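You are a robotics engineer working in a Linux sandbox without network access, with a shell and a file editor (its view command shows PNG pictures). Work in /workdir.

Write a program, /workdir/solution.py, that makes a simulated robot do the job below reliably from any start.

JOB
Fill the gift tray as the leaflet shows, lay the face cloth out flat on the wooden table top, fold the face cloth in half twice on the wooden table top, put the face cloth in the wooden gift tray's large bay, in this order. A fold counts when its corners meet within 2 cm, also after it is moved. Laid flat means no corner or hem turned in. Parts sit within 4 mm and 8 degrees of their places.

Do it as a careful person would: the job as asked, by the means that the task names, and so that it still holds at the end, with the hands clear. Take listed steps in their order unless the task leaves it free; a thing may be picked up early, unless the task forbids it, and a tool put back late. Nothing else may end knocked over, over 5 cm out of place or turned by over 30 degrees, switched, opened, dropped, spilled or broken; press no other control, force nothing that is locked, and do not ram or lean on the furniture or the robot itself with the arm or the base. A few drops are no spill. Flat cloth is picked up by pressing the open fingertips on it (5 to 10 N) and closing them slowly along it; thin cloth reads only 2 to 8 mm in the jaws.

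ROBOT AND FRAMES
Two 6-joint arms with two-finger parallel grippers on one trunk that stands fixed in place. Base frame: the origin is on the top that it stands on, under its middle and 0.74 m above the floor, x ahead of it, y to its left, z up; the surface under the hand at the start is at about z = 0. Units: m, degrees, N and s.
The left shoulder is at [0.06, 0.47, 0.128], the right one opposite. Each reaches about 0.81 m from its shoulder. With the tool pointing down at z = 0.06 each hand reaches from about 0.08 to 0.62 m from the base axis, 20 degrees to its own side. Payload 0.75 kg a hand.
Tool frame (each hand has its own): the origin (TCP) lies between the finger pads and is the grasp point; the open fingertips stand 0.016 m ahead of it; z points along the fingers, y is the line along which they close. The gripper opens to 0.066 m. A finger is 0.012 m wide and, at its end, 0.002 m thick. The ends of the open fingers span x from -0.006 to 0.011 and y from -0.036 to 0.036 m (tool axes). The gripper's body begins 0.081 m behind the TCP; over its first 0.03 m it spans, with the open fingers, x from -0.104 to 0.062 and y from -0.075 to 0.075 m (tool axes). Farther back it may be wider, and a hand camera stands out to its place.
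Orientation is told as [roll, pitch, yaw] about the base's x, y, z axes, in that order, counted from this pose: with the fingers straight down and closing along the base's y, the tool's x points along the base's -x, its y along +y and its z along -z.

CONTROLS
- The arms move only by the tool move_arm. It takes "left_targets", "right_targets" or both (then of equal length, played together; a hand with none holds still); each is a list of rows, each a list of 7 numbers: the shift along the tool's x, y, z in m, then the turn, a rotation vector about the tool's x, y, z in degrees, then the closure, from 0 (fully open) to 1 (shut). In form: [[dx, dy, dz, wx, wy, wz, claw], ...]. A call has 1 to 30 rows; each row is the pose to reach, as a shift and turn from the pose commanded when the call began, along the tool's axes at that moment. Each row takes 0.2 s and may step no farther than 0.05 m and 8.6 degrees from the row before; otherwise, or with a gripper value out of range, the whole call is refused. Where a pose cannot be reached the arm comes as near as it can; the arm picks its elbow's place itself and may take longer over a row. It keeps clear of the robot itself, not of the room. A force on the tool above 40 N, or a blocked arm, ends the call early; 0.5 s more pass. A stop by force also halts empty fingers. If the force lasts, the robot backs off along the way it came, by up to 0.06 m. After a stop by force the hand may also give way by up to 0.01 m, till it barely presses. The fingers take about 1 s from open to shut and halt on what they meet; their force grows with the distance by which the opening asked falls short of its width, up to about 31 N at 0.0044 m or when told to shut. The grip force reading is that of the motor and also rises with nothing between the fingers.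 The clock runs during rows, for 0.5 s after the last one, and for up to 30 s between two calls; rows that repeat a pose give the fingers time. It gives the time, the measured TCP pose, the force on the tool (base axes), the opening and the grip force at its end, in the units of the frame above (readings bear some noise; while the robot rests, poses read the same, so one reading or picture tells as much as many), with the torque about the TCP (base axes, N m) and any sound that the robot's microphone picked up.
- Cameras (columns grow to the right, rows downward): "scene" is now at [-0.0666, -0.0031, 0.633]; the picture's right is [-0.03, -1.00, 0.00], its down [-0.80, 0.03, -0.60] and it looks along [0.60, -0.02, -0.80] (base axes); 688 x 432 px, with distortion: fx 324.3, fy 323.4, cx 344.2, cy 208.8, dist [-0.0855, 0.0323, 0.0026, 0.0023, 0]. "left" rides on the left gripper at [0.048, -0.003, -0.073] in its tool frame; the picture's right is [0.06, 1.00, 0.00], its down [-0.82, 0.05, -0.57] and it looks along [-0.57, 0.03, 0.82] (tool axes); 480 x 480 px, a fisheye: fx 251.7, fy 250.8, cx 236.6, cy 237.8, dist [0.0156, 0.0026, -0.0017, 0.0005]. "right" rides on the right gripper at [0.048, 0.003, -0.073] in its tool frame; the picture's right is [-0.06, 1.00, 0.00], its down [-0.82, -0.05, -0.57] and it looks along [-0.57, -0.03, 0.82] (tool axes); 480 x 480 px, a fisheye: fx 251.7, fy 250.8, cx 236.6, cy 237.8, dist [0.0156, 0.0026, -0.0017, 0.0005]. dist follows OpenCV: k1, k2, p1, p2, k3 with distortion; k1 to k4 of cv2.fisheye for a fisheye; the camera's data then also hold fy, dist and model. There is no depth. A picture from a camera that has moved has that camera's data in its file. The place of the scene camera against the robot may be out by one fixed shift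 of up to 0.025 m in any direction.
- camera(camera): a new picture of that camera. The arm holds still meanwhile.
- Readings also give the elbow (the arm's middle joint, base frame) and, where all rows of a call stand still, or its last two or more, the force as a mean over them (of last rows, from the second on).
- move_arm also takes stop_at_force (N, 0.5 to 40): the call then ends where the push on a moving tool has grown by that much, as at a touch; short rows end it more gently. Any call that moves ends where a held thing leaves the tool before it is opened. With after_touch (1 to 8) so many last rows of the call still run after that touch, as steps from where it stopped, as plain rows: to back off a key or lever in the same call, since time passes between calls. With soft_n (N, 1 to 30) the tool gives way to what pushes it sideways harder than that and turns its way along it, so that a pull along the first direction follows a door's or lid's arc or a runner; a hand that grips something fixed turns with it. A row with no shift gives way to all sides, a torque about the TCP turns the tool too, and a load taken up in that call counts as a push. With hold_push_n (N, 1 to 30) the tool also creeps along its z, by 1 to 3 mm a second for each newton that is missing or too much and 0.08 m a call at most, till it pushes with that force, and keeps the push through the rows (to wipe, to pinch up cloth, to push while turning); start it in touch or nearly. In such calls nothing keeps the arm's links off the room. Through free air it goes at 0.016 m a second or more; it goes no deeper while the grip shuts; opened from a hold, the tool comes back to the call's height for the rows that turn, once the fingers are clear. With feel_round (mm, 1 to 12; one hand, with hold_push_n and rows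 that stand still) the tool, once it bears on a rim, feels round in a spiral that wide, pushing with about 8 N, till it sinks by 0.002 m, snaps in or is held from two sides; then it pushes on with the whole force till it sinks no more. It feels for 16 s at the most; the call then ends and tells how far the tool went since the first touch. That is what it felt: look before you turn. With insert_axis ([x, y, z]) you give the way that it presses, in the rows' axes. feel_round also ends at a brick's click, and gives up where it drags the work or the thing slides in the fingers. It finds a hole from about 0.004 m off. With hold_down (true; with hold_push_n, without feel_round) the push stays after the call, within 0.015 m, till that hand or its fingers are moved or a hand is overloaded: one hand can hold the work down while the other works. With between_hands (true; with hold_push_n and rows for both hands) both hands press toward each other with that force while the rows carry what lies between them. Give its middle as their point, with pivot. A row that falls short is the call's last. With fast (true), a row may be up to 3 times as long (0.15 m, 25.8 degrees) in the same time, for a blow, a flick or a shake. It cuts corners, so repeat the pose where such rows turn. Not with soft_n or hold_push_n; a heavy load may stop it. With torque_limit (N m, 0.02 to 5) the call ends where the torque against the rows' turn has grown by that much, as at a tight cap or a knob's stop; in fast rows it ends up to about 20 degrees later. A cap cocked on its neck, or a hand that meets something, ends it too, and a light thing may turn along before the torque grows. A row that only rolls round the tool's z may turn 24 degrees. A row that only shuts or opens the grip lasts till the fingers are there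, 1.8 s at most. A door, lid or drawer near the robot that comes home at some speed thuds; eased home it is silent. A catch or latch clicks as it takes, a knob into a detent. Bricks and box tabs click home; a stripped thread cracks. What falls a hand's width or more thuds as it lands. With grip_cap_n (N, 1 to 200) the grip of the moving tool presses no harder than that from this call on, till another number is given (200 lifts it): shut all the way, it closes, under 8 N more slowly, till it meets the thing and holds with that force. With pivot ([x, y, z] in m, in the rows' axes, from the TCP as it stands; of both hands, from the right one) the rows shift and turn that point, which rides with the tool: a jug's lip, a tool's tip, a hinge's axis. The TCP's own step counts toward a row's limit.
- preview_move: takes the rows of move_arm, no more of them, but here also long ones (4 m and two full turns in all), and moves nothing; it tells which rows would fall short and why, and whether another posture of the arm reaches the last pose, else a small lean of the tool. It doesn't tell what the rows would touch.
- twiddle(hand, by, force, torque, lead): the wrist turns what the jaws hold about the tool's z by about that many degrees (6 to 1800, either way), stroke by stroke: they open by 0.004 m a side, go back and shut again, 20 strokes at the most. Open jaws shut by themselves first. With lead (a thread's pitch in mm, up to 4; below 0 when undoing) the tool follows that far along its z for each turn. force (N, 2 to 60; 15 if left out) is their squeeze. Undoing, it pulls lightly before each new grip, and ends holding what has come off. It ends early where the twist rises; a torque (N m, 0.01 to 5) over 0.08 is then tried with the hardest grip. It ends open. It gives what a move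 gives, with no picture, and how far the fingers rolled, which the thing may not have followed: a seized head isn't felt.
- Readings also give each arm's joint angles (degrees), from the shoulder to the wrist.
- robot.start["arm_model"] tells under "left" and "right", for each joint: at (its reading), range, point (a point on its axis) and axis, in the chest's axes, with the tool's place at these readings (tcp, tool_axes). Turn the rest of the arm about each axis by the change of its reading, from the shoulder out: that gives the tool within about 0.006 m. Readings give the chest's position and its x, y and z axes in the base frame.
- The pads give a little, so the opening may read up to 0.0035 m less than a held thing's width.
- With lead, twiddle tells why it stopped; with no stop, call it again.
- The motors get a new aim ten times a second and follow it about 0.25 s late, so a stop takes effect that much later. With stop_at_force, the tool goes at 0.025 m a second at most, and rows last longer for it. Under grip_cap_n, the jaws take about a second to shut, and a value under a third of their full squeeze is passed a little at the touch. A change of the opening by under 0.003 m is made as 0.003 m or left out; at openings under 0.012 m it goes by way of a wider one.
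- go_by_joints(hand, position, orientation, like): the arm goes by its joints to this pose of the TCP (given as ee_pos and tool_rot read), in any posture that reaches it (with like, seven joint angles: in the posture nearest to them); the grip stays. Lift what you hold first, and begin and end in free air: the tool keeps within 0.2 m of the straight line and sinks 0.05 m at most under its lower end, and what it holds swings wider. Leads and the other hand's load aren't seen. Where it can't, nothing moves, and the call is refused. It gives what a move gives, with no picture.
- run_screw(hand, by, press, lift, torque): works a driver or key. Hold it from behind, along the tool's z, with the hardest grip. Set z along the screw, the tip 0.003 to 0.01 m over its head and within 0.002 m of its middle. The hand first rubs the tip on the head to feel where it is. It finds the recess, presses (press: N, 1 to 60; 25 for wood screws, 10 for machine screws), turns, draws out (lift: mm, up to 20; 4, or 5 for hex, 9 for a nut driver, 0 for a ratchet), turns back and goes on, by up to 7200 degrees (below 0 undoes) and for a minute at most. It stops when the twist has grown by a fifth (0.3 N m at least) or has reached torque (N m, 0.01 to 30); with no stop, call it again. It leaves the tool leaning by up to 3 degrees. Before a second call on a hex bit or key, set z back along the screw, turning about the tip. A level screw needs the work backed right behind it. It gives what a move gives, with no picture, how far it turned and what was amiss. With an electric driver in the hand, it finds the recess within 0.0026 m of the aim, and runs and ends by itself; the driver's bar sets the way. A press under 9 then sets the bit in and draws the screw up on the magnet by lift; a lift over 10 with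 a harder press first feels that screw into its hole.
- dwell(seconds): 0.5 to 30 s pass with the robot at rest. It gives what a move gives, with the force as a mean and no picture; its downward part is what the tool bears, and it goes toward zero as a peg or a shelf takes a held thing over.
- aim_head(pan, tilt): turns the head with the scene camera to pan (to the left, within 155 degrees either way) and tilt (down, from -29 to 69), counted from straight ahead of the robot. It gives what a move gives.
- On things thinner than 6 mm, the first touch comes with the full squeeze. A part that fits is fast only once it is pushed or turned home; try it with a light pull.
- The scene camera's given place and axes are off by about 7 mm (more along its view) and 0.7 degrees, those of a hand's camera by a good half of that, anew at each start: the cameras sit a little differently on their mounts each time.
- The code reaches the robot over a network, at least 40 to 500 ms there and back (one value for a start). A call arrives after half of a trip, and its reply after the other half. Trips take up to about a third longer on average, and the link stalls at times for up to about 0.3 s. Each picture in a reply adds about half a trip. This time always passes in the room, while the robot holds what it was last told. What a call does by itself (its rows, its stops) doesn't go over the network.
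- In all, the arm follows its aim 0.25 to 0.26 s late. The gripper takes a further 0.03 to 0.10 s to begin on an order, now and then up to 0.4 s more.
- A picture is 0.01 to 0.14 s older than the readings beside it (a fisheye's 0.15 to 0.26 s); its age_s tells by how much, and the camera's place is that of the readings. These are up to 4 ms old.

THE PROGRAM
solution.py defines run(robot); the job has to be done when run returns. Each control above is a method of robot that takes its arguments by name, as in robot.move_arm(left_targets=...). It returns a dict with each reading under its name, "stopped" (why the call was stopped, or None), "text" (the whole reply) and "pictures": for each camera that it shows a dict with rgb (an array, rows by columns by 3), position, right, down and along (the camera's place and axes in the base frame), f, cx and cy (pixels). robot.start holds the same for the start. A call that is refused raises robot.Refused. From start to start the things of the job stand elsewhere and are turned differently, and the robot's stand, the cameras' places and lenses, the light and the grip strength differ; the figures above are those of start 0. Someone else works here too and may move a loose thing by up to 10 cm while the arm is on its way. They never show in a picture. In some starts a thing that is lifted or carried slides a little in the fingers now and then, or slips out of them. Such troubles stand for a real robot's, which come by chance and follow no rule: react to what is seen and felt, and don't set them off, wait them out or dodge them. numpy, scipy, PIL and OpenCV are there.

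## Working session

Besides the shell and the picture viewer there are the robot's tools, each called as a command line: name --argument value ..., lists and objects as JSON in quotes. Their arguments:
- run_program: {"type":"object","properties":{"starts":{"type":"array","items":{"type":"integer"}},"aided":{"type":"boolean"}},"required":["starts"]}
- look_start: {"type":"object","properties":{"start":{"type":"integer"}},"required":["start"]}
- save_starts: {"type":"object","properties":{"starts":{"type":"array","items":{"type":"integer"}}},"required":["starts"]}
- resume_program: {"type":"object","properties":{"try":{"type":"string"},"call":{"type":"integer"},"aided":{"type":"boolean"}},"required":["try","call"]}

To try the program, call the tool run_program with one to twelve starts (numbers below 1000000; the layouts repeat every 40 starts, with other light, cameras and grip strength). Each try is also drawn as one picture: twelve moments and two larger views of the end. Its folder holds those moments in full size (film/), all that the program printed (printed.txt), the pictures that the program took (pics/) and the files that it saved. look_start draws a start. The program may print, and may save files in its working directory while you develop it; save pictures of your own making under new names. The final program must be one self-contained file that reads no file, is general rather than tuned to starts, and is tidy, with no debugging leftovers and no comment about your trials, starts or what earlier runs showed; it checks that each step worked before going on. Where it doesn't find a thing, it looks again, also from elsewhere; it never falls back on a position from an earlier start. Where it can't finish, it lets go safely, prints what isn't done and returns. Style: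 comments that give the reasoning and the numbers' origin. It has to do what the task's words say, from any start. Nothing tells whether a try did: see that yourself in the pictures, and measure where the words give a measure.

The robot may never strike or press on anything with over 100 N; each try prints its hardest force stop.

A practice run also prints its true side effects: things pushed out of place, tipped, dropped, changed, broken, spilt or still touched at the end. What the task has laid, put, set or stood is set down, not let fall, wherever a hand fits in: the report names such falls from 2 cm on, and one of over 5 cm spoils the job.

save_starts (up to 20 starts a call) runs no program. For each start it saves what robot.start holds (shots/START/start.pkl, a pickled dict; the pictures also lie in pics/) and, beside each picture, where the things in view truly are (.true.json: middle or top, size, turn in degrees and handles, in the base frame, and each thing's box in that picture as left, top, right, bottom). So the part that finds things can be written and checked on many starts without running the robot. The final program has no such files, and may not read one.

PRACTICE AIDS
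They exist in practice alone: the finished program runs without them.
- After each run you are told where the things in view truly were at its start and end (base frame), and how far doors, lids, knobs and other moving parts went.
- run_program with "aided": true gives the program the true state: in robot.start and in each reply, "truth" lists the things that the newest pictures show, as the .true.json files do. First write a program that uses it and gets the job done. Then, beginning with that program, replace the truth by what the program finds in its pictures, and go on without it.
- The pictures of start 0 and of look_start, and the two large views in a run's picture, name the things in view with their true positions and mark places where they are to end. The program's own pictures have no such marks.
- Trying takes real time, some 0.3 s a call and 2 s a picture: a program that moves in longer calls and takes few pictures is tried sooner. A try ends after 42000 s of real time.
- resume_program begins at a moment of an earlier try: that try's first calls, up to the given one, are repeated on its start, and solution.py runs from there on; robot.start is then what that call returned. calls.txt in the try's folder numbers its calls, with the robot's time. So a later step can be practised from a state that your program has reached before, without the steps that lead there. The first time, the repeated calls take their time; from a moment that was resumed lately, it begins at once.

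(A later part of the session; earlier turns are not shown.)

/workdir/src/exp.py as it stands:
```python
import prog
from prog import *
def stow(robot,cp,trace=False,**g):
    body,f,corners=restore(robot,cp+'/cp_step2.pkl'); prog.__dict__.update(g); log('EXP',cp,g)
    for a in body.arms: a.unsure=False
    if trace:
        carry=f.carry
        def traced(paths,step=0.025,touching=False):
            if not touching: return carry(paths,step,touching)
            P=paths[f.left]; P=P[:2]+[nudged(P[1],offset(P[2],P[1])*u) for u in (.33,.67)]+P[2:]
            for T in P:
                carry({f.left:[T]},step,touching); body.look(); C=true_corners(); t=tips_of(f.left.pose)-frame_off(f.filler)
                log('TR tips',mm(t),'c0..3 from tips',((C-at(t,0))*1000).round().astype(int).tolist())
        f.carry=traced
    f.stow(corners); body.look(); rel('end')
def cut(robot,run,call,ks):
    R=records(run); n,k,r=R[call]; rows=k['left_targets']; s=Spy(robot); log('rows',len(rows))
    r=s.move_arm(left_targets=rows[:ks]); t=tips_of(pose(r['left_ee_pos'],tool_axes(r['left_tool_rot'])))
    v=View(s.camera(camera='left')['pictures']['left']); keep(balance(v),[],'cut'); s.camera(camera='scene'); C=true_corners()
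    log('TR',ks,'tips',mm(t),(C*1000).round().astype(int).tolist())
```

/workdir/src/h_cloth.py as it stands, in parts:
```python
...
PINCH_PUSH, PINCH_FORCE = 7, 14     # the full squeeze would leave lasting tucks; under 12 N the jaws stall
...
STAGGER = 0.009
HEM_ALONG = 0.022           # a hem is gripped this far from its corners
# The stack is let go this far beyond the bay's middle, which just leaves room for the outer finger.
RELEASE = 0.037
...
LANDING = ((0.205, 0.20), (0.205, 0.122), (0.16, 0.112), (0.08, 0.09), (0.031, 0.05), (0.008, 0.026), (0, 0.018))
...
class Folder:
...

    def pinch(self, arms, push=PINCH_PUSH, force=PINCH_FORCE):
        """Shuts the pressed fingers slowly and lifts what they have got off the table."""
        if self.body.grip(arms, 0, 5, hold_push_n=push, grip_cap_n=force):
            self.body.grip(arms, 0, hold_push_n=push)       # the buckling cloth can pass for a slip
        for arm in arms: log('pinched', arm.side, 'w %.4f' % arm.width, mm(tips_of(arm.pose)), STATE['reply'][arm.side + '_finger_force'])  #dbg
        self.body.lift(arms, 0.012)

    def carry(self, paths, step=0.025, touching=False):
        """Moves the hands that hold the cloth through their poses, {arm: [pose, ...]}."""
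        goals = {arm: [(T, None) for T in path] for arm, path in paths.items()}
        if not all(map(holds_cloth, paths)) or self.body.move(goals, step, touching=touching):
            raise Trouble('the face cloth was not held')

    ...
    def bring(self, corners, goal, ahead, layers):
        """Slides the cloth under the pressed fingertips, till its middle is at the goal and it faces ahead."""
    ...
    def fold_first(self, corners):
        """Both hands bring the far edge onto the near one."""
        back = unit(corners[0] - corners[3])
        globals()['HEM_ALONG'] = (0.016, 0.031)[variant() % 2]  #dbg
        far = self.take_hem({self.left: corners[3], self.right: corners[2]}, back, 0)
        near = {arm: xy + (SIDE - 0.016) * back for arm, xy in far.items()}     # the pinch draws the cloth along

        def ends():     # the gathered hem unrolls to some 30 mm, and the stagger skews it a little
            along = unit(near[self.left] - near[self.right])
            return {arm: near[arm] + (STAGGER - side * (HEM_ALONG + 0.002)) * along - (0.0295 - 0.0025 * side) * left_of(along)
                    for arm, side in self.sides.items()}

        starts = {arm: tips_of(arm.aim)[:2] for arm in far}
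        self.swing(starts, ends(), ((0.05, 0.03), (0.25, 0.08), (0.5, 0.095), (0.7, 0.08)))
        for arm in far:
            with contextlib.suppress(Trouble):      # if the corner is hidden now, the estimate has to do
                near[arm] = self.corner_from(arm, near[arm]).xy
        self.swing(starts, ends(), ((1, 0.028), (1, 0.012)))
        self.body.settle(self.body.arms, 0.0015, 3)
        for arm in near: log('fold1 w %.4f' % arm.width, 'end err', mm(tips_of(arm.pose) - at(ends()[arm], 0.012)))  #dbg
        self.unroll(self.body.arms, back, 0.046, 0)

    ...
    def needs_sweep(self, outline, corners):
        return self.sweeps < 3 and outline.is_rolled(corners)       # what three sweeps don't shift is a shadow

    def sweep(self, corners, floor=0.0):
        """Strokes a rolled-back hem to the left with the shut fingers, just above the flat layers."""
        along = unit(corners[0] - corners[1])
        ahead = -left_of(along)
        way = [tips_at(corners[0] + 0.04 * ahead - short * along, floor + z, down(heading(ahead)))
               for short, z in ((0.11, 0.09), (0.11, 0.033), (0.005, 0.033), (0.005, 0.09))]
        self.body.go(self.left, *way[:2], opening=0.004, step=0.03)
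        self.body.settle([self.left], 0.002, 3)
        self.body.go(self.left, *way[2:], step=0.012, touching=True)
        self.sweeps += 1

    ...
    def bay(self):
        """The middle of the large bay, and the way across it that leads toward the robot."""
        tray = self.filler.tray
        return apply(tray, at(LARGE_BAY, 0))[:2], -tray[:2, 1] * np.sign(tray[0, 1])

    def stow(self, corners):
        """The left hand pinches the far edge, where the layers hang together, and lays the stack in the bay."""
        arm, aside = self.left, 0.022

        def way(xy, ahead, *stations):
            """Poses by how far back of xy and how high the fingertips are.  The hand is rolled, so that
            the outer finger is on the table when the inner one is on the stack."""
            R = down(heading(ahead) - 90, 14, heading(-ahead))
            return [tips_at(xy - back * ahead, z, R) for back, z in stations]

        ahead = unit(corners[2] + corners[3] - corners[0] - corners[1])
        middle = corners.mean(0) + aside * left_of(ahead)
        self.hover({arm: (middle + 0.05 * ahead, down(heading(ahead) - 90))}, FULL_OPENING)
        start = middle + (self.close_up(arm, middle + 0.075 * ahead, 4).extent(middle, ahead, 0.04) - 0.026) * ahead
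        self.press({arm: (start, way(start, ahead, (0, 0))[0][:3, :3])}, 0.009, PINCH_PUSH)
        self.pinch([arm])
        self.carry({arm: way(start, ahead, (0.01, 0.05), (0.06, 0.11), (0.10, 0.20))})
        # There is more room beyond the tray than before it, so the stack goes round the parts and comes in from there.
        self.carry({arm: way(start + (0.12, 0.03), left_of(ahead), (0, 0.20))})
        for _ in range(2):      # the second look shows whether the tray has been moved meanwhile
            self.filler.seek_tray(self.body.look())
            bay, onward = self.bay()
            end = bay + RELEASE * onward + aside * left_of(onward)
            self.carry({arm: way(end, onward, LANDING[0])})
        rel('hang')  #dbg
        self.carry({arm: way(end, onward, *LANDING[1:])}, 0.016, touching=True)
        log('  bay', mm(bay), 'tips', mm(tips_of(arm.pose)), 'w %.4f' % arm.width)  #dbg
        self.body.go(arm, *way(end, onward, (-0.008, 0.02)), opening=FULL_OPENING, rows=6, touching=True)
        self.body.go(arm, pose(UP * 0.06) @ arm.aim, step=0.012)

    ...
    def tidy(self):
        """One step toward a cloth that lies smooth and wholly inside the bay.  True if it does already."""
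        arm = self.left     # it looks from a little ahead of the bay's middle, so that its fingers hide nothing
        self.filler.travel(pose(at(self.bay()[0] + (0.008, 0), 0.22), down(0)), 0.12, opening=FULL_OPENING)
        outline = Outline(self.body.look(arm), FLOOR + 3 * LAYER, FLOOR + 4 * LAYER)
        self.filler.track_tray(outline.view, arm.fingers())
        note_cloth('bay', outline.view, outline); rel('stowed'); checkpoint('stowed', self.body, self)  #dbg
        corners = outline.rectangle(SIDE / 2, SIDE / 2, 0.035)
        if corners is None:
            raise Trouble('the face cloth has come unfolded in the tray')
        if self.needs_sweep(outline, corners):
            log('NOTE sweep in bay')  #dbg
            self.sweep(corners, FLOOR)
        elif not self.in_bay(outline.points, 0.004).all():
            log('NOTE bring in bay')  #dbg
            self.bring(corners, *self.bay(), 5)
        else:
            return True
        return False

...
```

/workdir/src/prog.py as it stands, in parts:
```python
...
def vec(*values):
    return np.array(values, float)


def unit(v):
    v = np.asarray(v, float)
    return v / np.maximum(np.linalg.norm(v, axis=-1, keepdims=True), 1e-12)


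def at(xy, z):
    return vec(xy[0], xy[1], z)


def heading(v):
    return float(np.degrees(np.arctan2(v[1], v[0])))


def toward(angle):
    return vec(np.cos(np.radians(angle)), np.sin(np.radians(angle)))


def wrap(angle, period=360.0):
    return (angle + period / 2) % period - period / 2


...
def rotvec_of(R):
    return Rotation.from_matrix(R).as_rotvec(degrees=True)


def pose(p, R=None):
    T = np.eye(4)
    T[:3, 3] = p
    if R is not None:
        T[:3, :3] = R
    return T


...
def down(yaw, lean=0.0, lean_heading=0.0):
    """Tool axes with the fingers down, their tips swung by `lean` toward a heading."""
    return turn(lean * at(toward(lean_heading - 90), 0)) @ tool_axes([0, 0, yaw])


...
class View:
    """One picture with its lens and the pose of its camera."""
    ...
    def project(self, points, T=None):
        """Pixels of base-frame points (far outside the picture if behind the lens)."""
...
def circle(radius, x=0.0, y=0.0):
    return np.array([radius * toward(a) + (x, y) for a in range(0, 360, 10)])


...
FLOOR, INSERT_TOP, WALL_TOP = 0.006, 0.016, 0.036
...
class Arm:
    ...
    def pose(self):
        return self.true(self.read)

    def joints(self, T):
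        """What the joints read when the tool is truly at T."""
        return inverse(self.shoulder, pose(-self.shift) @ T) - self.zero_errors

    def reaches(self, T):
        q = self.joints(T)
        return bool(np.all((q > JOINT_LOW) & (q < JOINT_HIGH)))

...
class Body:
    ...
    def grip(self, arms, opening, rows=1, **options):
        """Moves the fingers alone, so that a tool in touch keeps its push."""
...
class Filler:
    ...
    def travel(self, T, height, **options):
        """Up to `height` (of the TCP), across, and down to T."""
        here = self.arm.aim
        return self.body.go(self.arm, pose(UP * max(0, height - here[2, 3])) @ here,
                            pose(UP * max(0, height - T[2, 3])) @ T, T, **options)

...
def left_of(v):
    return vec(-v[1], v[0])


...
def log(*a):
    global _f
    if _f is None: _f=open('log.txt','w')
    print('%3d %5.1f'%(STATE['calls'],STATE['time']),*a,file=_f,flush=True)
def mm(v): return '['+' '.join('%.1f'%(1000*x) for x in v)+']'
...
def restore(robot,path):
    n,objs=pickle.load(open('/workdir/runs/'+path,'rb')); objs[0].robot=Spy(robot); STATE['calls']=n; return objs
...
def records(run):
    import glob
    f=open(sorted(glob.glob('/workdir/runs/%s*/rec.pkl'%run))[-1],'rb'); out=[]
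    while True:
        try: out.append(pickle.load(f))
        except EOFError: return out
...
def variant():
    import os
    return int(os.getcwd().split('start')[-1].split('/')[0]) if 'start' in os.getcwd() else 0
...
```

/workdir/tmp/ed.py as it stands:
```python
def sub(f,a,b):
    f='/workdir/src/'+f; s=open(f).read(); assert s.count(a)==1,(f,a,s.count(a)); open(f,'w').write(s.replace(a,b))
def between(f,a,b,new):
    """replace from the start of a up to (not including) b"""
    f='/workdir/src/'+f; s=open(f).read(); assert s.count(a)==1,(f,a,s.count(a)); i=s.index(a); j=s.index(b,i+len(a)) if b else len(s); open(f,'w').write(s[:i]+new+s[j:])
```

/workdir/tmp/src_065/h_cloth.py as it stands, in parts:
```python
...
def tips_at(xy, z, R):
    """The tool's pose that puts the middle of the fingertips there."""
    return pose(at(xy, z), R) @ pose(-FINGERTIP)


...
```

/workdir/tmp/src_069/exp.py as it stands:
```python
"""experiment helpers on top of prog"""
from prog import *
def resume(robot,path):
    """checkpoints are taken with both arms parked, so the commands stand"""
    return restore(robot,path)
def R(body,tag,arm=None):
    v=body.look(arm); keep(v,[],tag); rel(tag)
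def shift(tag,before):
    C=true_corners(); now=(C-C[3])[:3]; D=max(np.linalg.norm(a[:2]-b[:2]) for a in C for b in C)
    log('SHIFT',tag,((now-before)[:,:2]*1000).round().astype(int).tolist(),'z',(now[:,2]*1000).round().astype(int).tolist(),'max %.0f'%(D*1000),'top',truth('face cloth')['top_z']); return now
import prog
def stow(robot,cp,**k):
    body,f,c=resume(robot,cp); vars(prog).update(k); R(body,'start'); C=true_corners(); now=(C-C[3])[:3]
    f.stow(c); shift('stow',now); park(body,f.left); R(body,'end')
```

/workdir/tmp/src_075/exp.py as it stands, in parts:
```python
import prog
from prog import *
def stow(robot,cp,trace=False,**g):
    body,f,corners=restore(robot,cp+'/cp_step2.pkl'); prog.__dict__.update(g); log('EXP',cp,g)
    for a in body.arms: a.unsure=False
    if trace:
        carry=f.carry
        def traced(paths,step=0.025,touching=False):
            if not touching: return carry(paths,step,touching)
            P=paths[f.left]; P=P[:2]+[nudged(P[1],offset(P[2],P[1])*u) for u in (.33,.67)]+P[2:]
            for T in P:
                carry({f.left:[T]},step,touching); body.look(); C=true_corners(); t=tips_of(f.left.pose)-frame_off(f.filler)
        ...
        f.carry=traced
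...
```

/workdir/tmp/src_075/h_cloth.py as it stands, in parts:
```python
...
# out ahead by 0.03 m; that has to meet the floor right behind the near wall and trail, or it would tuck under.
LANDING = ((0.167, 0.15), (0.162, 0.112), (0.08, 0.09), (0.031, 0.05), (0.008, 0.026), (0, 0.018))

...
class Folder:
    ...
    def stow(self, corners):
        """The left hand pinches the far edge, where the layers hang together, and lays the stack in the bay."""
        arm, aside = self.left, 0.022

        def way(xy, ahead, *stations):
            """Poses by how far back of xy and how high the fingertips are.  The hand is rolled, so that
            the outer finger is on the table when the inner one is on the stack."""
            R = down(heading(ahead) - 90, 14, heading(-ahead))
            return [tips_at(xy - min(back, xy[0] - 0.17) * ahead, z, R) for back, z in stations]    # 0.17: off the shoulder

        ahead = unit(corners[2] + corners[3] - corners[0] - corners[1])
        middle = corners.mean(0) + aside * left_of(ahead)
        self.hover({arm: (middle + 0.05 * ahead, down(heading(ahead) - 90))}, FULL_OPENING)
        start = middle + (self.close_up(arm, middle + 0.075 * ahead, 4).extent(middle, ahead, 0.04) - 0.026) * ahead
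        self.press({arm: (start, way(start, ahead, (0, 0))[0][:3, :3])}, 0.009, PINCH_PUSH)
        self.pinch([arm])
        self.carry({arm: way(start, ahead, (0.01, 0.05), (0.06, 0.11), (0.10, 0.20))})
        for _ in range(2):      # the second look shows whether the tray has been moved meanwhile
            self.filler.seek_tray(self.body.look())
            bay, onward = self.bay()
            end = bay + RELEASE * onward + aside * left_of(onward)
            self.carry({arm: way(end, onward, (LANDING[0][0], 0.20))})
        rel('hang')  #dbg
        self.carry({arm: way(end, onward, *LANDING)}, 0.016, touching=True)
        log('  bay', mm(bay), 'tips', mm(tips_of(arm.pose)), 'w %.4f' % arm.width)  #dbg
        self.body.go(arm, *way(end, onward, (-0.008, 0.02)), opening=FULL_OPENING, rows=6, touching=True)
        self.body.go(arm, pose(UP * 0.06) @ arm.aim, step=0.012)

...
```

View /workdir/tmp/m.png

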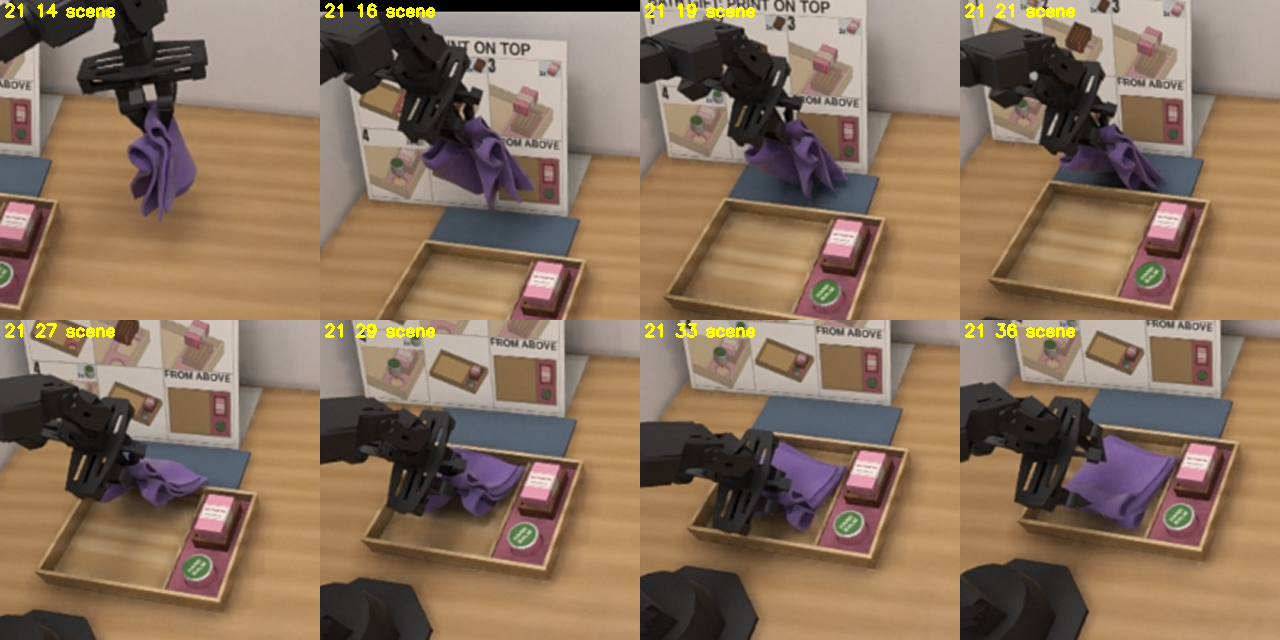

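```bash
cd /workdir/tmp && cp ../src/h_cloth.py h_cloth_far.py && cp src_075/h_cloth.py ../src/h_cloth.py && python3 - <<'E'
from ed import *
sub('h_cloth.py',"LANDING = ((0.167, 0.15), (0.162, 0.112), (0.08, 0.09), (0.031, 0.05), (0.008, 0.026), (0, 0.018))",
"ROLL = 14       # of the hand, so that the outer finger is on the table when the inner one is on the stack\nLANDING = ((0.2, 0.2, 30), (0.2, 0.124, 30), (0.16, 0.112, 25), (0.08, 0.09, ROLL), (0.031, 0.05, ROLL), (0.008, 0.026, ROLL), (0, 0.018, ROLL))")
between('h_cloth.py','''            """Poses by how far back of xy''','''        ahead = unit(corners[2] + corners[3] - corners[0] - corners[1])''','''            """Poses by how far back of xy and how high the fingertips are, and how far they are swung back."""
            return [tips_at(xy - min(back, xy[0] - 0.145) * ahead, z,     # 0.145: off the shoulder
                            down(heading(ahead) - 90, roll, heading(-ahead))) for back, z, roll in stations]

''')
sub('h_cloth.py',"way(start, ahead, (0, 0))","way(start, ahead, (0, 0, ROLL))")
sub('h_cloth.py',"way(start, ahead, (0.01, 0.05), (0.06, 0.11), (0.10, 0.20))","way(start, ahead, (0.01, 0.05, ROLL), (0.06, 0.11, ROLL), (0.10, 0.20, ROLL))")
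sub('h_cloth.py',"(LANDING[0][0], 0.20))","LANDING[0])")
sub('h_cloth.py',"*LANDING)","*LANDING[1:])")
sub('h_cloth.py',"way(end, onward, (-0.008, 0.02))","way(end, onward, (-0.008, 0.02, ROLL))")
E
cd .. && python3 build.py dev tmp/main_q.py && cat >> src/exp.py <<'E'
def prev(robot,cp):
    body,f,corners=restore(robot,cp+'/cp_step2.pkl'); a=body.left
    for y in (.35,.42,.47,.53):
      for x in (.16,.145,.13,.115):
        for lean in (14,30):
            o=[]
            for z in (.2,.12):
                T=tips_at((x,y),z,down(-90,lean,180)); D=np.linalg.inv(a.command)@T
                r=robot.preview_move(left_targets=[np.r_[D[:3,3],rotvec_of(D[:3,:3]),1].tolist()]); o.append((a.reaches(T),a.joints(T).round().tolist(),r['text'][:110]))
            log('PV',x,y,lean,o)
E
cat > tmp/queue.txt <<'E'
prev(robot,'070_start21')
stow(robot,'070_start21',True)
E
```

```text
(no output)
```

resume_program --try "070_start21" --call 220 --aided true

```text
start 21: the program ran to its end; ended at 358 s after 64 calls; force stops 0; side effects: none; picture: runs/078_start21/film.png
truly, at the start (base frame, m): wooden gift tray middle [0.312, 0.37, 0.018], turned -91.0 degrees; slatted soap dish middle [0.486, 0.485, 0.024], turned -90.0 degrees; blossom bath soap middle [0.486, 0.395, 0.021], turned -90.0 degrees; hand balm tin middle [0.473, 0.274, 0.025], turned -45.0 degrees; face cloth middle [0.463, -0.382, 0.007], its own corners [[0.467, -0.433, 0.008], [0.652, -0.47, 0.024], [0.374, -0.383, 0.008], [0.3, -0.264, 0.003]], 62% lying open; wooden table top top [0.346, 0.07, 0.0], turned -90.0 degrees; wooden gift tray's large bay top [0.313, 0.417, 0.006], turned -91.0 degrees; gift board middle [0.486, 0.4, 0.004], turned -90.0 degrees; bath gift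 leaflet middle [0.636, 0.5, 0.133], turned -90.0 degrees
truly, at the end (base frame, m): wooden gift tray middle [0.312, 0.37, 0.018], turned -91.0 degrees; slatted soap dish middle [0.345, 0.269, 0.022], turned -92.0 degrees; blossom bath soap middle [0.345, 0.268, 0.045], turned -92.0 degrees; hand balm tin middle [0.253, 0.272, 0.023], turned -27.0 degrees; face cloth middle [0.23, 0.001, 0.013], its own corners [[0.163, 0.07, 0.022], [0.157, 0.081, 0.014], [0.158, 0.074, 0.008], [0.163, 0.066, 0.003]], 27% lying open; wooden table top top [0.346, 0.07, 0.0], turned -90.0 degrees; wooden gift tray's large bay top [0.313, 0.417, 0.006], turned -91.0 degrees; microwave door middle [0.346, -0.854, 0.311], turned to 0.0 degrees (shut 0.0, open 100.0); gift board middle [0.486, 0.4, 0.004], turned -90.0 degrees; bath gift leaflet middle [0.636, 0.5, 0.133], turned -90.0 degrees
truly, parts that move: microwave door turns from 0 (shut) to 100 (open) degrees: 0 at the start, 0 to 0 on the way, 0 at the end
```

```bash
cd /workdir && grep -h "PV" $(ls -d runs/* | tail -1)/log.txt | sed 's/\.0,/,/g' | cut -c14-330
```

```text
0.16 0.35 14 [(True, [-38, -32, 123, -11, 100, 49.0], 'every row is in reach'), (True, [-38, -29, 137, -11, 84, 52.0], 'every row is in reach')]
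0.16 0.35 30 [(True, [-30, -22, 120, -18, 108, 57.0], 'every row is in reach'), (True, [-30, -18, 132, -17, 92, 61.0], 'every row is in reach')]
0.145 0.35 14 [(True, [-41, -34, 124, -12, 101, 46.0], 'every row is in reach'), (True, [-41, -32, 138, -12, 84, 49.0], 'every row is in reach')]
0.145 0.35 30 [(True, [-32, -25, 122, -19, 108, 55.0], 'every row is in reach'), (True, [-32, -20, 135, -18, 92, 60.0], 'every row is in reach')]
0.13 0.35 14 [(True, [-45, -36, 126, -12, 101, 43.0], 'every row is in reach'), (True, [-45, -34, 140, -12, 85, 46.0], 'every row is in reach')]
0.13 0.35 30 [(True, [-34, -27, 124, -20, 108, 53.0], 'every row is in reach'), (True, [-34, -23, 137, -19, 92, 58.0], 'every row is in reach')]
0.115 0.35 14 [(True, [-48, -39, 127, -13, 101, 39.0], 'every row is in reach'), (True, [-48, -36, 141, -13, 85, 42.0], 'every row is in reach')]
0.115 0.35 30 [(True, [-37, -30, 126, -21, 108, 50.0], 'every row is in reach'), (True, [-37, -25, 139, -20, 92, 55.0], 'every row is in reach')]
0.16 0.42 14 [(True, [-19, -39, 127, -7, 105, 69.0], 'every row is in reach'), (True, [-19, -37, 141, -7, 89, 71.0], 'every row is in reach')]
0.16 0.42 30 [(True, [-14, -28, 124, -10, 113, 74.0], 'every row is in reach'), (True, [-14, -23, 137, -9, 96, 76.0], 'every row is in reach')]
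0.145 0.42 14 [(True, [-20, -42, 129, -8, 107, 67.0], 'every row is in reach'), (True, [-20, -40, 143, -7, 90, 69.0], 'every row is in reach')]
0.145 0.42 30 [(True, [-15, -31, 126, -11, 113, 73.0], 'every row is in reach'), (True, [-15, -26, 139, -10, 96, 75.0], 'every row is in reach')]
0.13 0.42 14 [(True, [-23, -45, 130, -8, 108, 65.0], 'every row is in reach'), (True, [-23, -44, 145, -8, 92, 66.0], 'every row is in reach')]
0.13 0.42 30 [(True, [-16, -34, 128, -11, 114, 71.0], 'every row is in reach'), (True, [-16, -29, 141, -11, 97, 74.0], 'every row is in reach')]
0.115 0.42 14 [(True, [-26, -48, 131, -9, 109, 62.0], 'every row is in reach'), (True, [-26, -47, 146, -9, 94, 63.0], 'every row is in reach')]
0.115 0.42 30 [(True, [-17, -37, 130, -12, 115, 69.0], 'every row is in reach'), (True, [-17, -33, 144, -11, 98, 72.0], 'every row is in reach')]
0.16 0.47 14 [(True, [-0, -41, 128, -3, 107, 88.0], 'every row is in reach'), (True, [-0, -39, 142, -3, 91, 88.0], 'every row is in reach')]
0.16 0.47 30 [(True, [-0, -29, 125, -3, 114, 88.0], 'every row is in reach'), (True, [-0, -24, 138, -3, 97, 88.0], 'every row is in reach')]
0.145 0.47 14 [(True, [-0, -44, 130, -3, 109, 88.0], 'every row is in reach'), (True, [-0, -43, 144, -3, 93, 88.0], 'every row is in reach')]
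0.145 0.47 30 [(True, [-0, -32, 127, -3, 115, 88.0], 'every row is in reach'), (True, [-0, -28, 140, -3, 98, 88.0], 'every row is in reach')]
0.13 0.47 14 [(True, [-1, -47, 131, -3, 110, 88.0], 'every row is in reach'), (True, [-1, -46, 146, -3, 95, 88.0], 'every row is in reach')]
0.13 0.47 30 [(True, [-0, -35, 129, -3, 116, 88.0], 'every row is in reach'), (True, [-0, -31, 143, -3, 99, 88.0], 'every row is in reach')]
0.115 0.47 14 [(True, [-1, -50, 132, -3, 112, 88.0], 'every row is in reach'), (True, [-1, -50, 147, -3, 97, 88.0], 'every row is in reach')]
0.115 0.47 30 [(True, [-0, -38, 131, -3, 118, 88.0], 'every row is in reach'), (True, [-0, -35, 145, -3, 100, 88.0], 'every row is in reach')]
0.16 0.53 14 [(True, [21, -38, 127, 3, 105, 111.0], 'every row is in reach'), (True, [21, -36, 141, 3, 89, 109.0], 'every row is in reach')]
0.16 0.53 30 [(True, [16, -27, 124, 6, 112, 106.0], 'every row is in reach'), (True, [16, -23, 137, 5, 96, 103.0], 'every row is in reach')]
0.145 0.53 14 [(True, [23, -41, 128, 3, 106, 113.0], 'every row is in reach'), (True, [23, -40, 143, 3, 90, 111.0], 'every row is in reach')]
0.145 0.53 30 [(True, [17, -30, 126, 7, 113, 107.0], 'every row is in reach'), (True, [17, -26, 139, 6, 96, 104.0], 'every row is in reach')]
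0.13 0.53 14 [(True, [26, -44, 130, 4, 107, 116.0], 'every row is in reach'), (True, [26, -43, 145, 4, 91, 114.0], 'every row is in reach')]
0.13 0.53 30 [(True, [18, -33, 128, 7, 114, 109.0], 'every row is in reach'), (True, [18, -29, 141, 7, 97, 106.0], 'every row is in reach')]
0.115 0.53 14 [(True, [29, -47, 131, 5, 109, 119.0], 'every row is in reach'), (True, [29, -46, 146, 4, 93, 117.0], 'every row is in reach')]
0.115 0.53 30 [(True, [20, -36, 130, 8, 115, 111.0], 'every row is in reach'), (True, [20, -32, 143, 7, 98, 107.0], 'every row is in reach')]
```

```bash
cd /workdir && cat > tmp/b1.py <<'E'
import sys; sys.path.insert(0,'/workdir/src')
from prog import *
n,(body,f,c)=pickle.load(open('/workdir/runs/070_start21/cp_step2.pkl','rb'))
R=records('070_start21'); v=View(R[220][2]['pictures']['scene']); v.T=body.scene_pose
im=np.clip(255*(v.rgb/255)**0.5,0,255).astype(np.uint8)[:,:,::-1]; k=4
im=cv2.resize(im,None,fx=k,fy=k,interpolation=cv2.INTER_CUBIC)
for r,z,col in ((.09,0.005,(0,255,0)),(.05,0.06,(0,255,255)),(.02,.128,(0,0,255))):
    P=np.array([at(vec(.06,.47)+r*toward(a),z) for a in range(0,360,10)])
    for p in v.project(P): cv2.circle(im,(int(p[0]*k),int(p[1]*k)),2,col,-1)
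cv2.imwrite('/workdir/tmp/m.png',im[150*k:432*k,:300*k][::2,::2]); print(body.left.shift)
E
python3 tmp/b1.py
```

```text
[ 0.00054179 -0.00121374  0.00036284]
```

View /workdir/tmp/m.png

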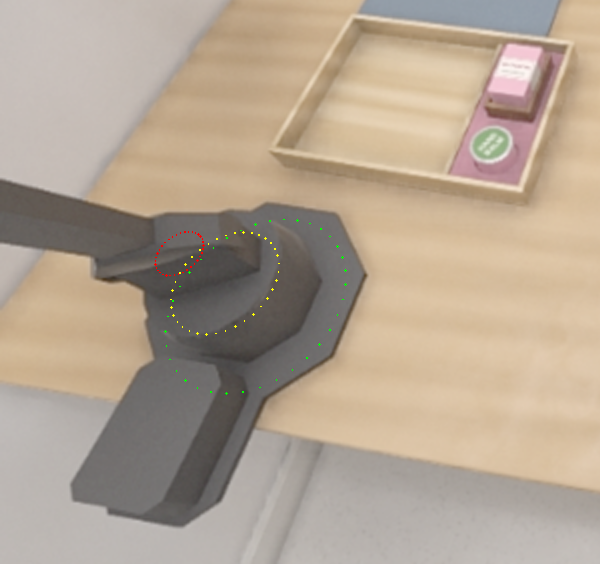

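resume_program --try "070_start21" --call 220 --aided true

```text
start 21: the program ran to its end; ended at 387 s after 36 calls; force stops 0; side effects: none; picture: runs/079_start21/film.png
truly, at the start (base frame, m): wooden gift tray middle [0.312, 0.37, 0.018], turned -91.0 degrees; slatted soap dish middle [0.486, 0.485, 0.024], turned -90.0 degrees; blossom bath soap middle [0.486, 0.395, 0.021], turned -90.0 degrees; hand balm tin middle [0.473, 0.274, 0.025], turned -45.0 degrees; face cloth middle [0.463, -0.382, 0.007], its own corners [[0.467, -0.433, 0.008], [0.652, -0.47, 0.024], [0.374, -0.383, 0.008], [0.3, -0.264, 0.003]], 62% lying open; wooden table top top [0.346, 0.07, 0.0], turned -90.0 degrees; wooden gift tray's large bay top [0.313, 0.417, 0.006], turned -91.0 degrees; gift board middle [0.486, 0.4, 0.004], turned -90.0 degrees; bath gift leaflet middle [0.636, 0.5, 0.133], turned -90.0 degrees
truly, at the end (base frame, m): wooden gift tray middle [0.312, 0.37, 0.018], turned -91.0 degrees; slatted soap dish middle [0.345, 0.269, 0.022], turned -92.0 degrees; blossom bath soap middle [0.345, 0.268, 0.045], turned -92.0 degrees; hand balm tin middle [0.253, 0.272, 0.023], turned -27.0 degrees; face cloth middle [0.304, 0.424, 0.019], its own corners [[0.253, 0.504, 0.028], [0.24, 0.511, 0.021], [0.244, 0.511, 0.015], [0.241, 0.492, 0.009]], 27% lying open; wooden table top top [0.346, 0.07, 0.0], turned -90.0 degrees; wooden gift tray's large bay top [0.313, 0.417, 0.006], turned -91.0 degrees; gift board middle [0.486, 0.4, 0.004], turned -90.0 degrees; bath gift leaflet middle [0.636, 0.5, 0.133], turned -90.0 degrees; microwave door middle [0.346, -0.854, 0.311], turned to 0.0 degrees (shut 0.0, open 100.0)
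truly, parts that move: microwave door turns from 0 (shut) to 100 (open) degrees: 0 at the start, 0 to 0 on the way, 0 at the end
```

```bash
cd /workdir && grep -h "TR\|REL\|GAVE\|seek" $(ls -d runs/* | tail -1)/log.txt
```

```text
234 362.0    seek tray 0.65 [0.3 -0.2 0.0](0.0 -0.2 0.0)
236 366.8    seek tray 0.61 [0.1 -0.0 -0.1](-0.0 0.0 -0.0)
237 368.4 REL hang [[-41, 17, 32], [-29, 24, 17], [-9, 15, 11]] [174.0 489.0 91.0] max 44 top 0.249 0.13
239 370.3 TR tips [148.0 441.8 125.9] c0..3 from tips [[-5, 60, 92], [5, 68, 87], [21, 62, 86], [25, 45, 70]]
241 372.1 TR tips [188.2 442.0 111.0] c0..3 from tips [[-43, 60, 100], [-34, 68, 94], [-19, 62, 86], [-18, 47, 74]]
243 373.8 TR tips [213.8 441.1 104.3] c0..3 from tips [[-67, 58, 109], [-57, 68, 100], [-46, 64, 87], [-44, 50, 74]]
245 375.4 TR tips [242.8 439.8 96.3] c0..3 from tips [[-62, 64, 41], [-61, 73, 24], [-56, 70, 21], [-48, 53, 8]]
247 377.1 TR tips [268.8 439.9 88.3] c0..3 from tips [[-65, 67, 55], [-74, 76, 49], [-70, 72, 43], [-76, 54, 33]]
249 379.1 TR tips [316.4 439.6 48.0] c0..3 from tips [[-77, 63, 29], [-84, 72, 21], [-77, 71, 15], [-81, 52, 9]]
251 381.0 TR tips [338.6 439.1 23.5] c0..3 from tips [[-81, 65, 31], [-92, 74, 21], [-86, 73, 15], [-90, 55, 9]]
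253 382.4 TR tips [345.0 438.9 17.4] c0..3 from tips [[-80, 66, 30], [-94, 74, 21], [-89, 74, 15], [-93, 55, 9]]
256 386.7 REL end [[12, 12, 19], [-1, 19, 12], [3, 19, 6]] [241.0 492.0 9.0] max 19 top 0.048 0.27
```

```bash
cd /workdir; python3 tmp/fs.py 070 066 | cut -c1-175
```

```text
070/11   F1 w(  5,  4) L( -3, 11) R(-11, 16) | F2 w(  8) c0(  9,  6) c1( -2, 14) c2( -4, 11) max 14 | ST w( 20) d0(  0,  2) d2(  3,  6) max 17   the face cloth was not held
070/14   F1 w(  4, 22) L(  2,  6) R( 16, 11) | F2 w(  8) c0(  0, -1) c1( 19, 11) c2(  0,  5) max 22 | ST w( 18) d0( -6, -2) d2(  4, -2) max 28   the face cloth was not held
070/17   F1 w(  5,  5) L( -4,  7) R( -7, 12) | F2 w(  9) c0( -2,  0) c1( -7, 12) c2( -8,  8) max 14 | ST w( 20) d0(  6,  5) d2(  3,  4) max 14  
070/2    F1 w(  5,  5) L( -0,  9) R(  2, 12) | F2 w(  8) c0( -3, -1) c1( -3,  8) c2( -3,  9) max 10 | ST w( 18) d0( -1,  1) d2(  3,  2) max 12 sweep 
070/20     the face cloth was not held  the face cloth is not where it was  the face cloth is not wh
070/21   F1 w(  5,  6) L( -3,  7) R( -9, 12) | F2 w( 10) c0(  0,  4) c1( -6, 15) c2( -5,  8) max 16 | ST w( 18) d0(-26, 34) d2(-25, 38) max 59  
070/24   F1 w(  5,  5) L( -3,  7) R(  2, 10) | F2 w(  8) c0(  0,  0) c1(  1, 13) c2( -6,  7) max 13 | ST w( 18) d0(  0,  2) d2(  7,  6) max 15   the face cloth has come unfold
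070/26   F1 w(  5,  6) L( -1,  8) R( -1, 12) | F2 w(  9) c0( -4, -2) c1( -6, 10) c2( -4,  8) max 12 | ST w( 18) d0(  4,  3) d2(  5, -0) max 11  
070/35   F1 w(  5,  6) L( -4, 11) R( -9, 15) | F2 w(  7) c0( 11,  6) c1(  5, 18) c2( -6, 11) max 19 | ST w( 20) d0(  8,  5) d2(  7,  4) max 22  
070/5    F1 w(  5,  5) L(  0,  5) R( -3, 12) | F2 w(  8) c0( -1,  2) c1( -1, 14) c2( -3,  5) max 14 | ST w( 20) d0( -3, -1) d2(  3,  4) max 11  
070/6    F1 w(  6,  6) L(  0,  8) R( -1, 11) | F2 w(  8) c0(  1,  1) c1( -1, 14) c2( -4,  8) max 14 | ST w( 20) d0(  9, -2) d2(  4, -2) max 12   an arm is held up
070/9    F1 w(  5,  5) L( -7,  5) R( -6,  9) | F2 w( 14) c0( -1,-15) c1( -3,  3) c2( -9,  5) max 22 | ST w( 20) d0( 13, 17) d2(  4,  9) max 21  
066/0    F1 w(  5,  6) L( -6,  2) R(  8,  6) drift(  2,  0) | F2 w( 10) c0( -7,-11) c1( -5,  4) c2( -9,  1) max 15 | ST w( 17) d0( -4,  8) d2(  6,  7) max 14  
066/11   F1 w(  5,  5) L( -7,  4) R( -2, 10) drift(  1, -5) | F2 w(  8) c0(-12, -5) c1(-11,  7) c2( -9,  4) max 13 | ST w( 20) d0( -5, -2) d2(  4,  5) max 20 presweep 
066/12   F1 w(  5,  5) L( -1, 10) R( -1, 13) drift( -0,  2) | F2 w(  7) c0( -7,  2) c1( -8, 11) c2( -3, 10) max 14 | ST w( 19) d0( 12, -3) d2(  9, -2) max 10  
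066/14   F1 w(  5,  5) L( -1,  7) R( -2, 12) drift( -3, -2) | F2 w(  8) c0(  5,-20) c1( -8,  4) c2( -3,  7) max 28 | ST w( 24) d0(  2, 26) d2( 12,  8) max 20 sweep; sweep; swe
066/2    F1 w(  5,  6) L( -4,  6) R(  2, 12) drift(  2, -2) | F2 w( 15) c0(-13, -5) c1(-13,  5) c2( -6,  7) max 14 | ST w( 20) d0(-29, 46) d2(-26, 45) max 64  
066/20   F1 w(  5,  5) L( -9,  4) R( 12, -1) drift(  3,  0) | F2 w( 11) c0(-15,-16) c1( -2,  5) c2(-10,  2) max 24 | ST w( 22) d0(  4, 12) d2(  3,  8) max 17  
066/21    
066/23   F1 w(  6,  5) L( -6,  7) R( -6, 12) drift(  3,  2) | F2 w(  8) c0( -6, -1) c1( -8, 11) c2( -8,  7) max 14 | ST w( 21) d0(  3,  3) d2(  7,  4) max 11 presweep 
066/24     the soap dish is out of reach
066/3    F1 w(  7,  6) L(  3,  9) R(  8,  9) drift(  2, -2) | F2 w( 14) c0( -4,-10) c1(  5,  6) c2( -1,  5) max 18 | ST w( 18) d0(  7,  7) d2(  3,  5) max 14 presweep 
066/35   F1 w(  4,  8) L( -2,  5) R( 14, -3) drift(  2, -7)   the face cloth's edge is hidden
066/7    F1 w(  5,  5) L( -2,  6) R( -1, 12) drift(  1,  1) | F2 w(  8) c0( -6, -4) c1( -8,  8) c2( -4,  6) max 12 | ST w( 19) d0(  3,  8) d2(  6,  6) max 14 presweep 
f1L ( -3,  7)+-(  3,  2) f1R (  0, 10)+-(  7,  4) e2 ( -3, -3)+-(  6,  7) c1 ( -3, 10)+-(  7,  4) st ( -0,  8)+-( 11, 13) end ( 16, 20)+-(  5, 14)
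```

```bash
cd /workdir && grep -n -B6 -A8 "pinched right w 0.02" runs/070_start14/log.txt | cut -c1-170; grep -h "pinched" runs/070_start*/log.txt runs/066_start*/log.txt| awk '{print $6, $NF}' | sort -n | tr '\n' ';'
```

```text
244-212 286.2    r 1 aim [429.6 -193.2 36.0] err [-0.3 1.4 -0.3](-0.0 -0.1 0.0) w 0.0401 
245-213 287.5    l 3 aim [434.3 67.1 20.0] err [0.8 -0.9 3.3](-0.7 -0.4 0.3) w 0.0399 
246-213 287.5    r 3 aim [429.6 -193.2 20.0] err [1.1 2.4 5.5](0.7 -0.6 -0.0) w 0.0401 
247-214 289.2 landed left [3.3 -3.7 3.8] [1.4, -1.5, 10.1]
248-214 289.2 landed right [2.6 3.5 3.9] [0.0, -1.3, 11.2]
249-215 292.9 pinched left w 0.0044 [434.5 61.9 3.1] 24.7
250:215 292.9 pinched right w 0.0219 [431.1 -191.7 4.1] 7.3
251-216 293.8    l rejoin aim [434.1 59.5 31.2] err [0.2 1.5 0.6](0.0 -0.2 0.1) w 0.0047 
252-217 295.2   STOP stopped (right hand): the held thing left the tool; the commanded pose is now the measured one
253-217 295.2    r rejoin aim [431.0 -188.9 32.1] err [1.0 -0.3 0.6](0.1 -0.1 0.1) w 0.0055 slip
254-218 297.9    l 10 aim [264.2 75.5 96.1] err [1.2 -2.2 14.9](-1.9 -1.3 -0.2) w 0.0047 
255-218 297.9    r 10 aim [263.7 -179.7 96.1] err [2.0 2.6 9.2](1.4 -1.2 0.2) w 0.0029 
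256-220 299.1   see left area 0.0080 c2[13.0 3.8] c3[-3.7 -0.4] | true [[168, -212, 3], [269, -195, 100], [272, 91, 94], [171, 88, 3]] 0.54
257-220 299.1 corner left [167.3 87.6] from guess [2.5 -5.9] 88 1.2
258-221 299.1   see right area 0.0094 c0[-3.5 -0.6] | true [[168, -212, 3], [269, -195, 100], [272, 91, 94], [171, 88, 3]] 0.54
0.0000 24.9;0.0000 5.6;0.0004 6.6;0.0030 28.8;0.0034 32.7;0.0038 15.3;0.0040 10.5;0.0040 15.3;0.0040 24.3;0.0040 25.2;0.0040 30.5;0.0042 14.7;0.0042 16.5;0.0044 10.9;0.0044 14.5;0.0044 24.7;0.0045 11.4;0.0045 14.6;0.0045 23.1;0.0046 10.3;0.0046 10.8;0.0046 11.0;0.0046 11.1;0.0046 11.2;0.0046 11.4;0.0046 11.5;0.0046 12.8;0.0046 13.6;0.0046 14.0;0.0046 14.5;0.0046 18.9;0.0047 10.0;0.0047 10.3;0.0047 10.6;0.0047 10.8;0.0047 10.8;0.0047 11.0;0.0047 11.1;0.0047 11.4;0.0047 11.4;0.0047 11.4;0.0047 11.9;0.0047 12.0;0.0047 12.6;0.0047 14.3;0.0048 10.0;0.0048 10.4;0.0048 10.6;0.0048 10.7;0.0048 10.9;0.0048 10.9;0.0048 11.0;0.0048 11.0;0.0048 11.1;0.0048 11.2;0.0048 11.2;0.0048 11.3;0.0048 11.4;0.0048 12.0;0.0048 12.7;0.0048 13.5;0.0048 13.6;0.0048 13.9;0.0048 15.2;0.0049 11.0;0.0049 11.1;0.0049 11.4;0.0049 12.0;0.0049 12.1;0.0049 15.2;0.0049 17.7;0.0050 10.4;0.0050 10.5;0.0050 10.7;0.0050 10.7;0.0050 10.8;0.0050 9.5;0.0051 10.0;0.0051 11.4;0.0051 13.6;0.0051 9.7;0.0052 10.0;0.0052 10.8;0.0052 11.0;0.0052 11.3;0.0052 15.3;0.0053 10.9;0.0053 11.3;0.0053 13.6;0.0053 9.5;0.0054 10.5;0.0054 11.2;0.0054 9.7;0.0055 10.2;0.0055 10.7;0.0055 10.9;0.0055 11.5;0.0055 9.6;0.0056 10.9;0.0057 11.5;0.0057 12.1;0.0058 10.6;0.0059 10.4;0.0059 10.6;0.0059 10.7;0.0059 11.7;0.0059 8.1;0.0060 9.4;0.0067 10.0;0.0069 14.8;0.0069 7.8;0.0070 21.4;0.0075 10.3;0.0076 15.1;0.0078 12.3;0.0078 14.1;0.0078 15.0;0.0078 9.9;0.0079 16.0;0.0080 12.7;0.0080 14.6;0.0081 13.7;0.0084 9.5;0.0085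 11.9;0.0085 16.1;0.0087 10.9;0.0087 16.0;0.0091 13.3;0.0094 12.2;0.0096 15.0;0.0102 11.1;0.0113 12.3;0.0137 12.0;0.0142 10.9;0.0146 12.4;0.0170 11.5;0.0176 11.6;0.0182 10.4;0.0182 10.7;0.0182 11.1;0.0184 10.4;0.0185 9.4;0.0186 10.2;0.0194 12.5;0.0198 10.3;0.0198 8.8;0.0199 11.4;0.0200 12.6;0.0200 8.6;0.0201 10.7;0.0204 10.7;0.0205 9.9;0.0213 9.1;0.0216 10.0;0.0219 7.3;0.0238 9.9;
```

```bash
cd /workdir/tmp && cp h_cloth_far.py ../src/h_cloth.py && python3 - <<'E'
from ed import *
between('h_cloth.py','    def pinch(self, arms','        for arm in arms: log(\'pinched\'','''    def pinch(self, arms, force=PINCH_FORCE, thickest=0.011):
        """Shuts the pressed fingers slowly and lifts what they have got off the table."""
        stopped = self.body.grip(arms, 0, 5, hold_push_n=PINCH_PUSH, grip_cap_n=force)
        # The buckling cloth can pass for a slip, or stall the jaws.
        if stopped or any(arm.width > thickest for arm in arms):
            log('NOTE regrip', stopped, mm([arm.width for arm in arms]))  #dbg
            self.body.grip(arms, 0, 2, hold_push_n=PINCH_PUSH, grip_cap_n=force + 4)
''')
sub('h_cloth.py','''0.009, PINCH_PUSH)
        self.pinch([arm])''','''0.009, PINCH_PUSH)
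        self.pinch([arm], thickest=0.023)''')
sub('h_cloth.py',"        globals()['HEM_ALONG'] = (0.016, 0.031)[variant() % 2]  #dbg\n","")
sub('h_cloth.py',"HEM_ALONG = 0.022 ","HEM_ALONG = 0.016 ")
sub('h_cloth.py',"end = bay + RELEASE * onward + aside * left_of(onward)","end = bay + RELEASE * onward + (aside - 0.01) * left_of(onward)     # it drifts toward its open side")
sub('h_cloth.py',"""        self.carry({arm: way(end, onward, *LANDING[1:])}, 0.016, touching=True)
""","""        self.carry({arm: way(end, onward, *LANDING[1:4])}, 0.016)
        self.carry({arm: way(end, onward, *LANDING[4:])}, 0.016, touching=True)
""")
sub('h_cloth.py',"floor + z, down(heading(ahead)))","floor + z, down(wrap(heading(ahead), 180)))")
sub('h_cloth.py',"""        if self.needs_sweep(outline, corners):
            log('NOTE sweep in bay')  #dbg
            self.sweep(corners, FLOOR)
""","""        turned = np.roll(corners, 2, 0)     # the half turn on the way has taken the open corner to the far right
        if self.needs_sweep(outline, turned):
            log('NOTE sweep in bay')  #dbg
            self.sweep(turned, FLOOR)
""")
sub('h_cloth.py',"self.bring(corners, *self.bay(), 5)","self.bring(corners, bay, -onward, 5)")
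sub('h_cloth.py',"""        self.filler.travel(pose(at(self.bay()[0] + (0.008, 0), 0.22)""","""        bay, onward = self.bay()
        self.filler.travel(pose(at(bay + (0.008, 0), 0.22)""")
E
cd .. && python3 build.py dev tmp/main_cloth.py
```

```text
(no output)
```

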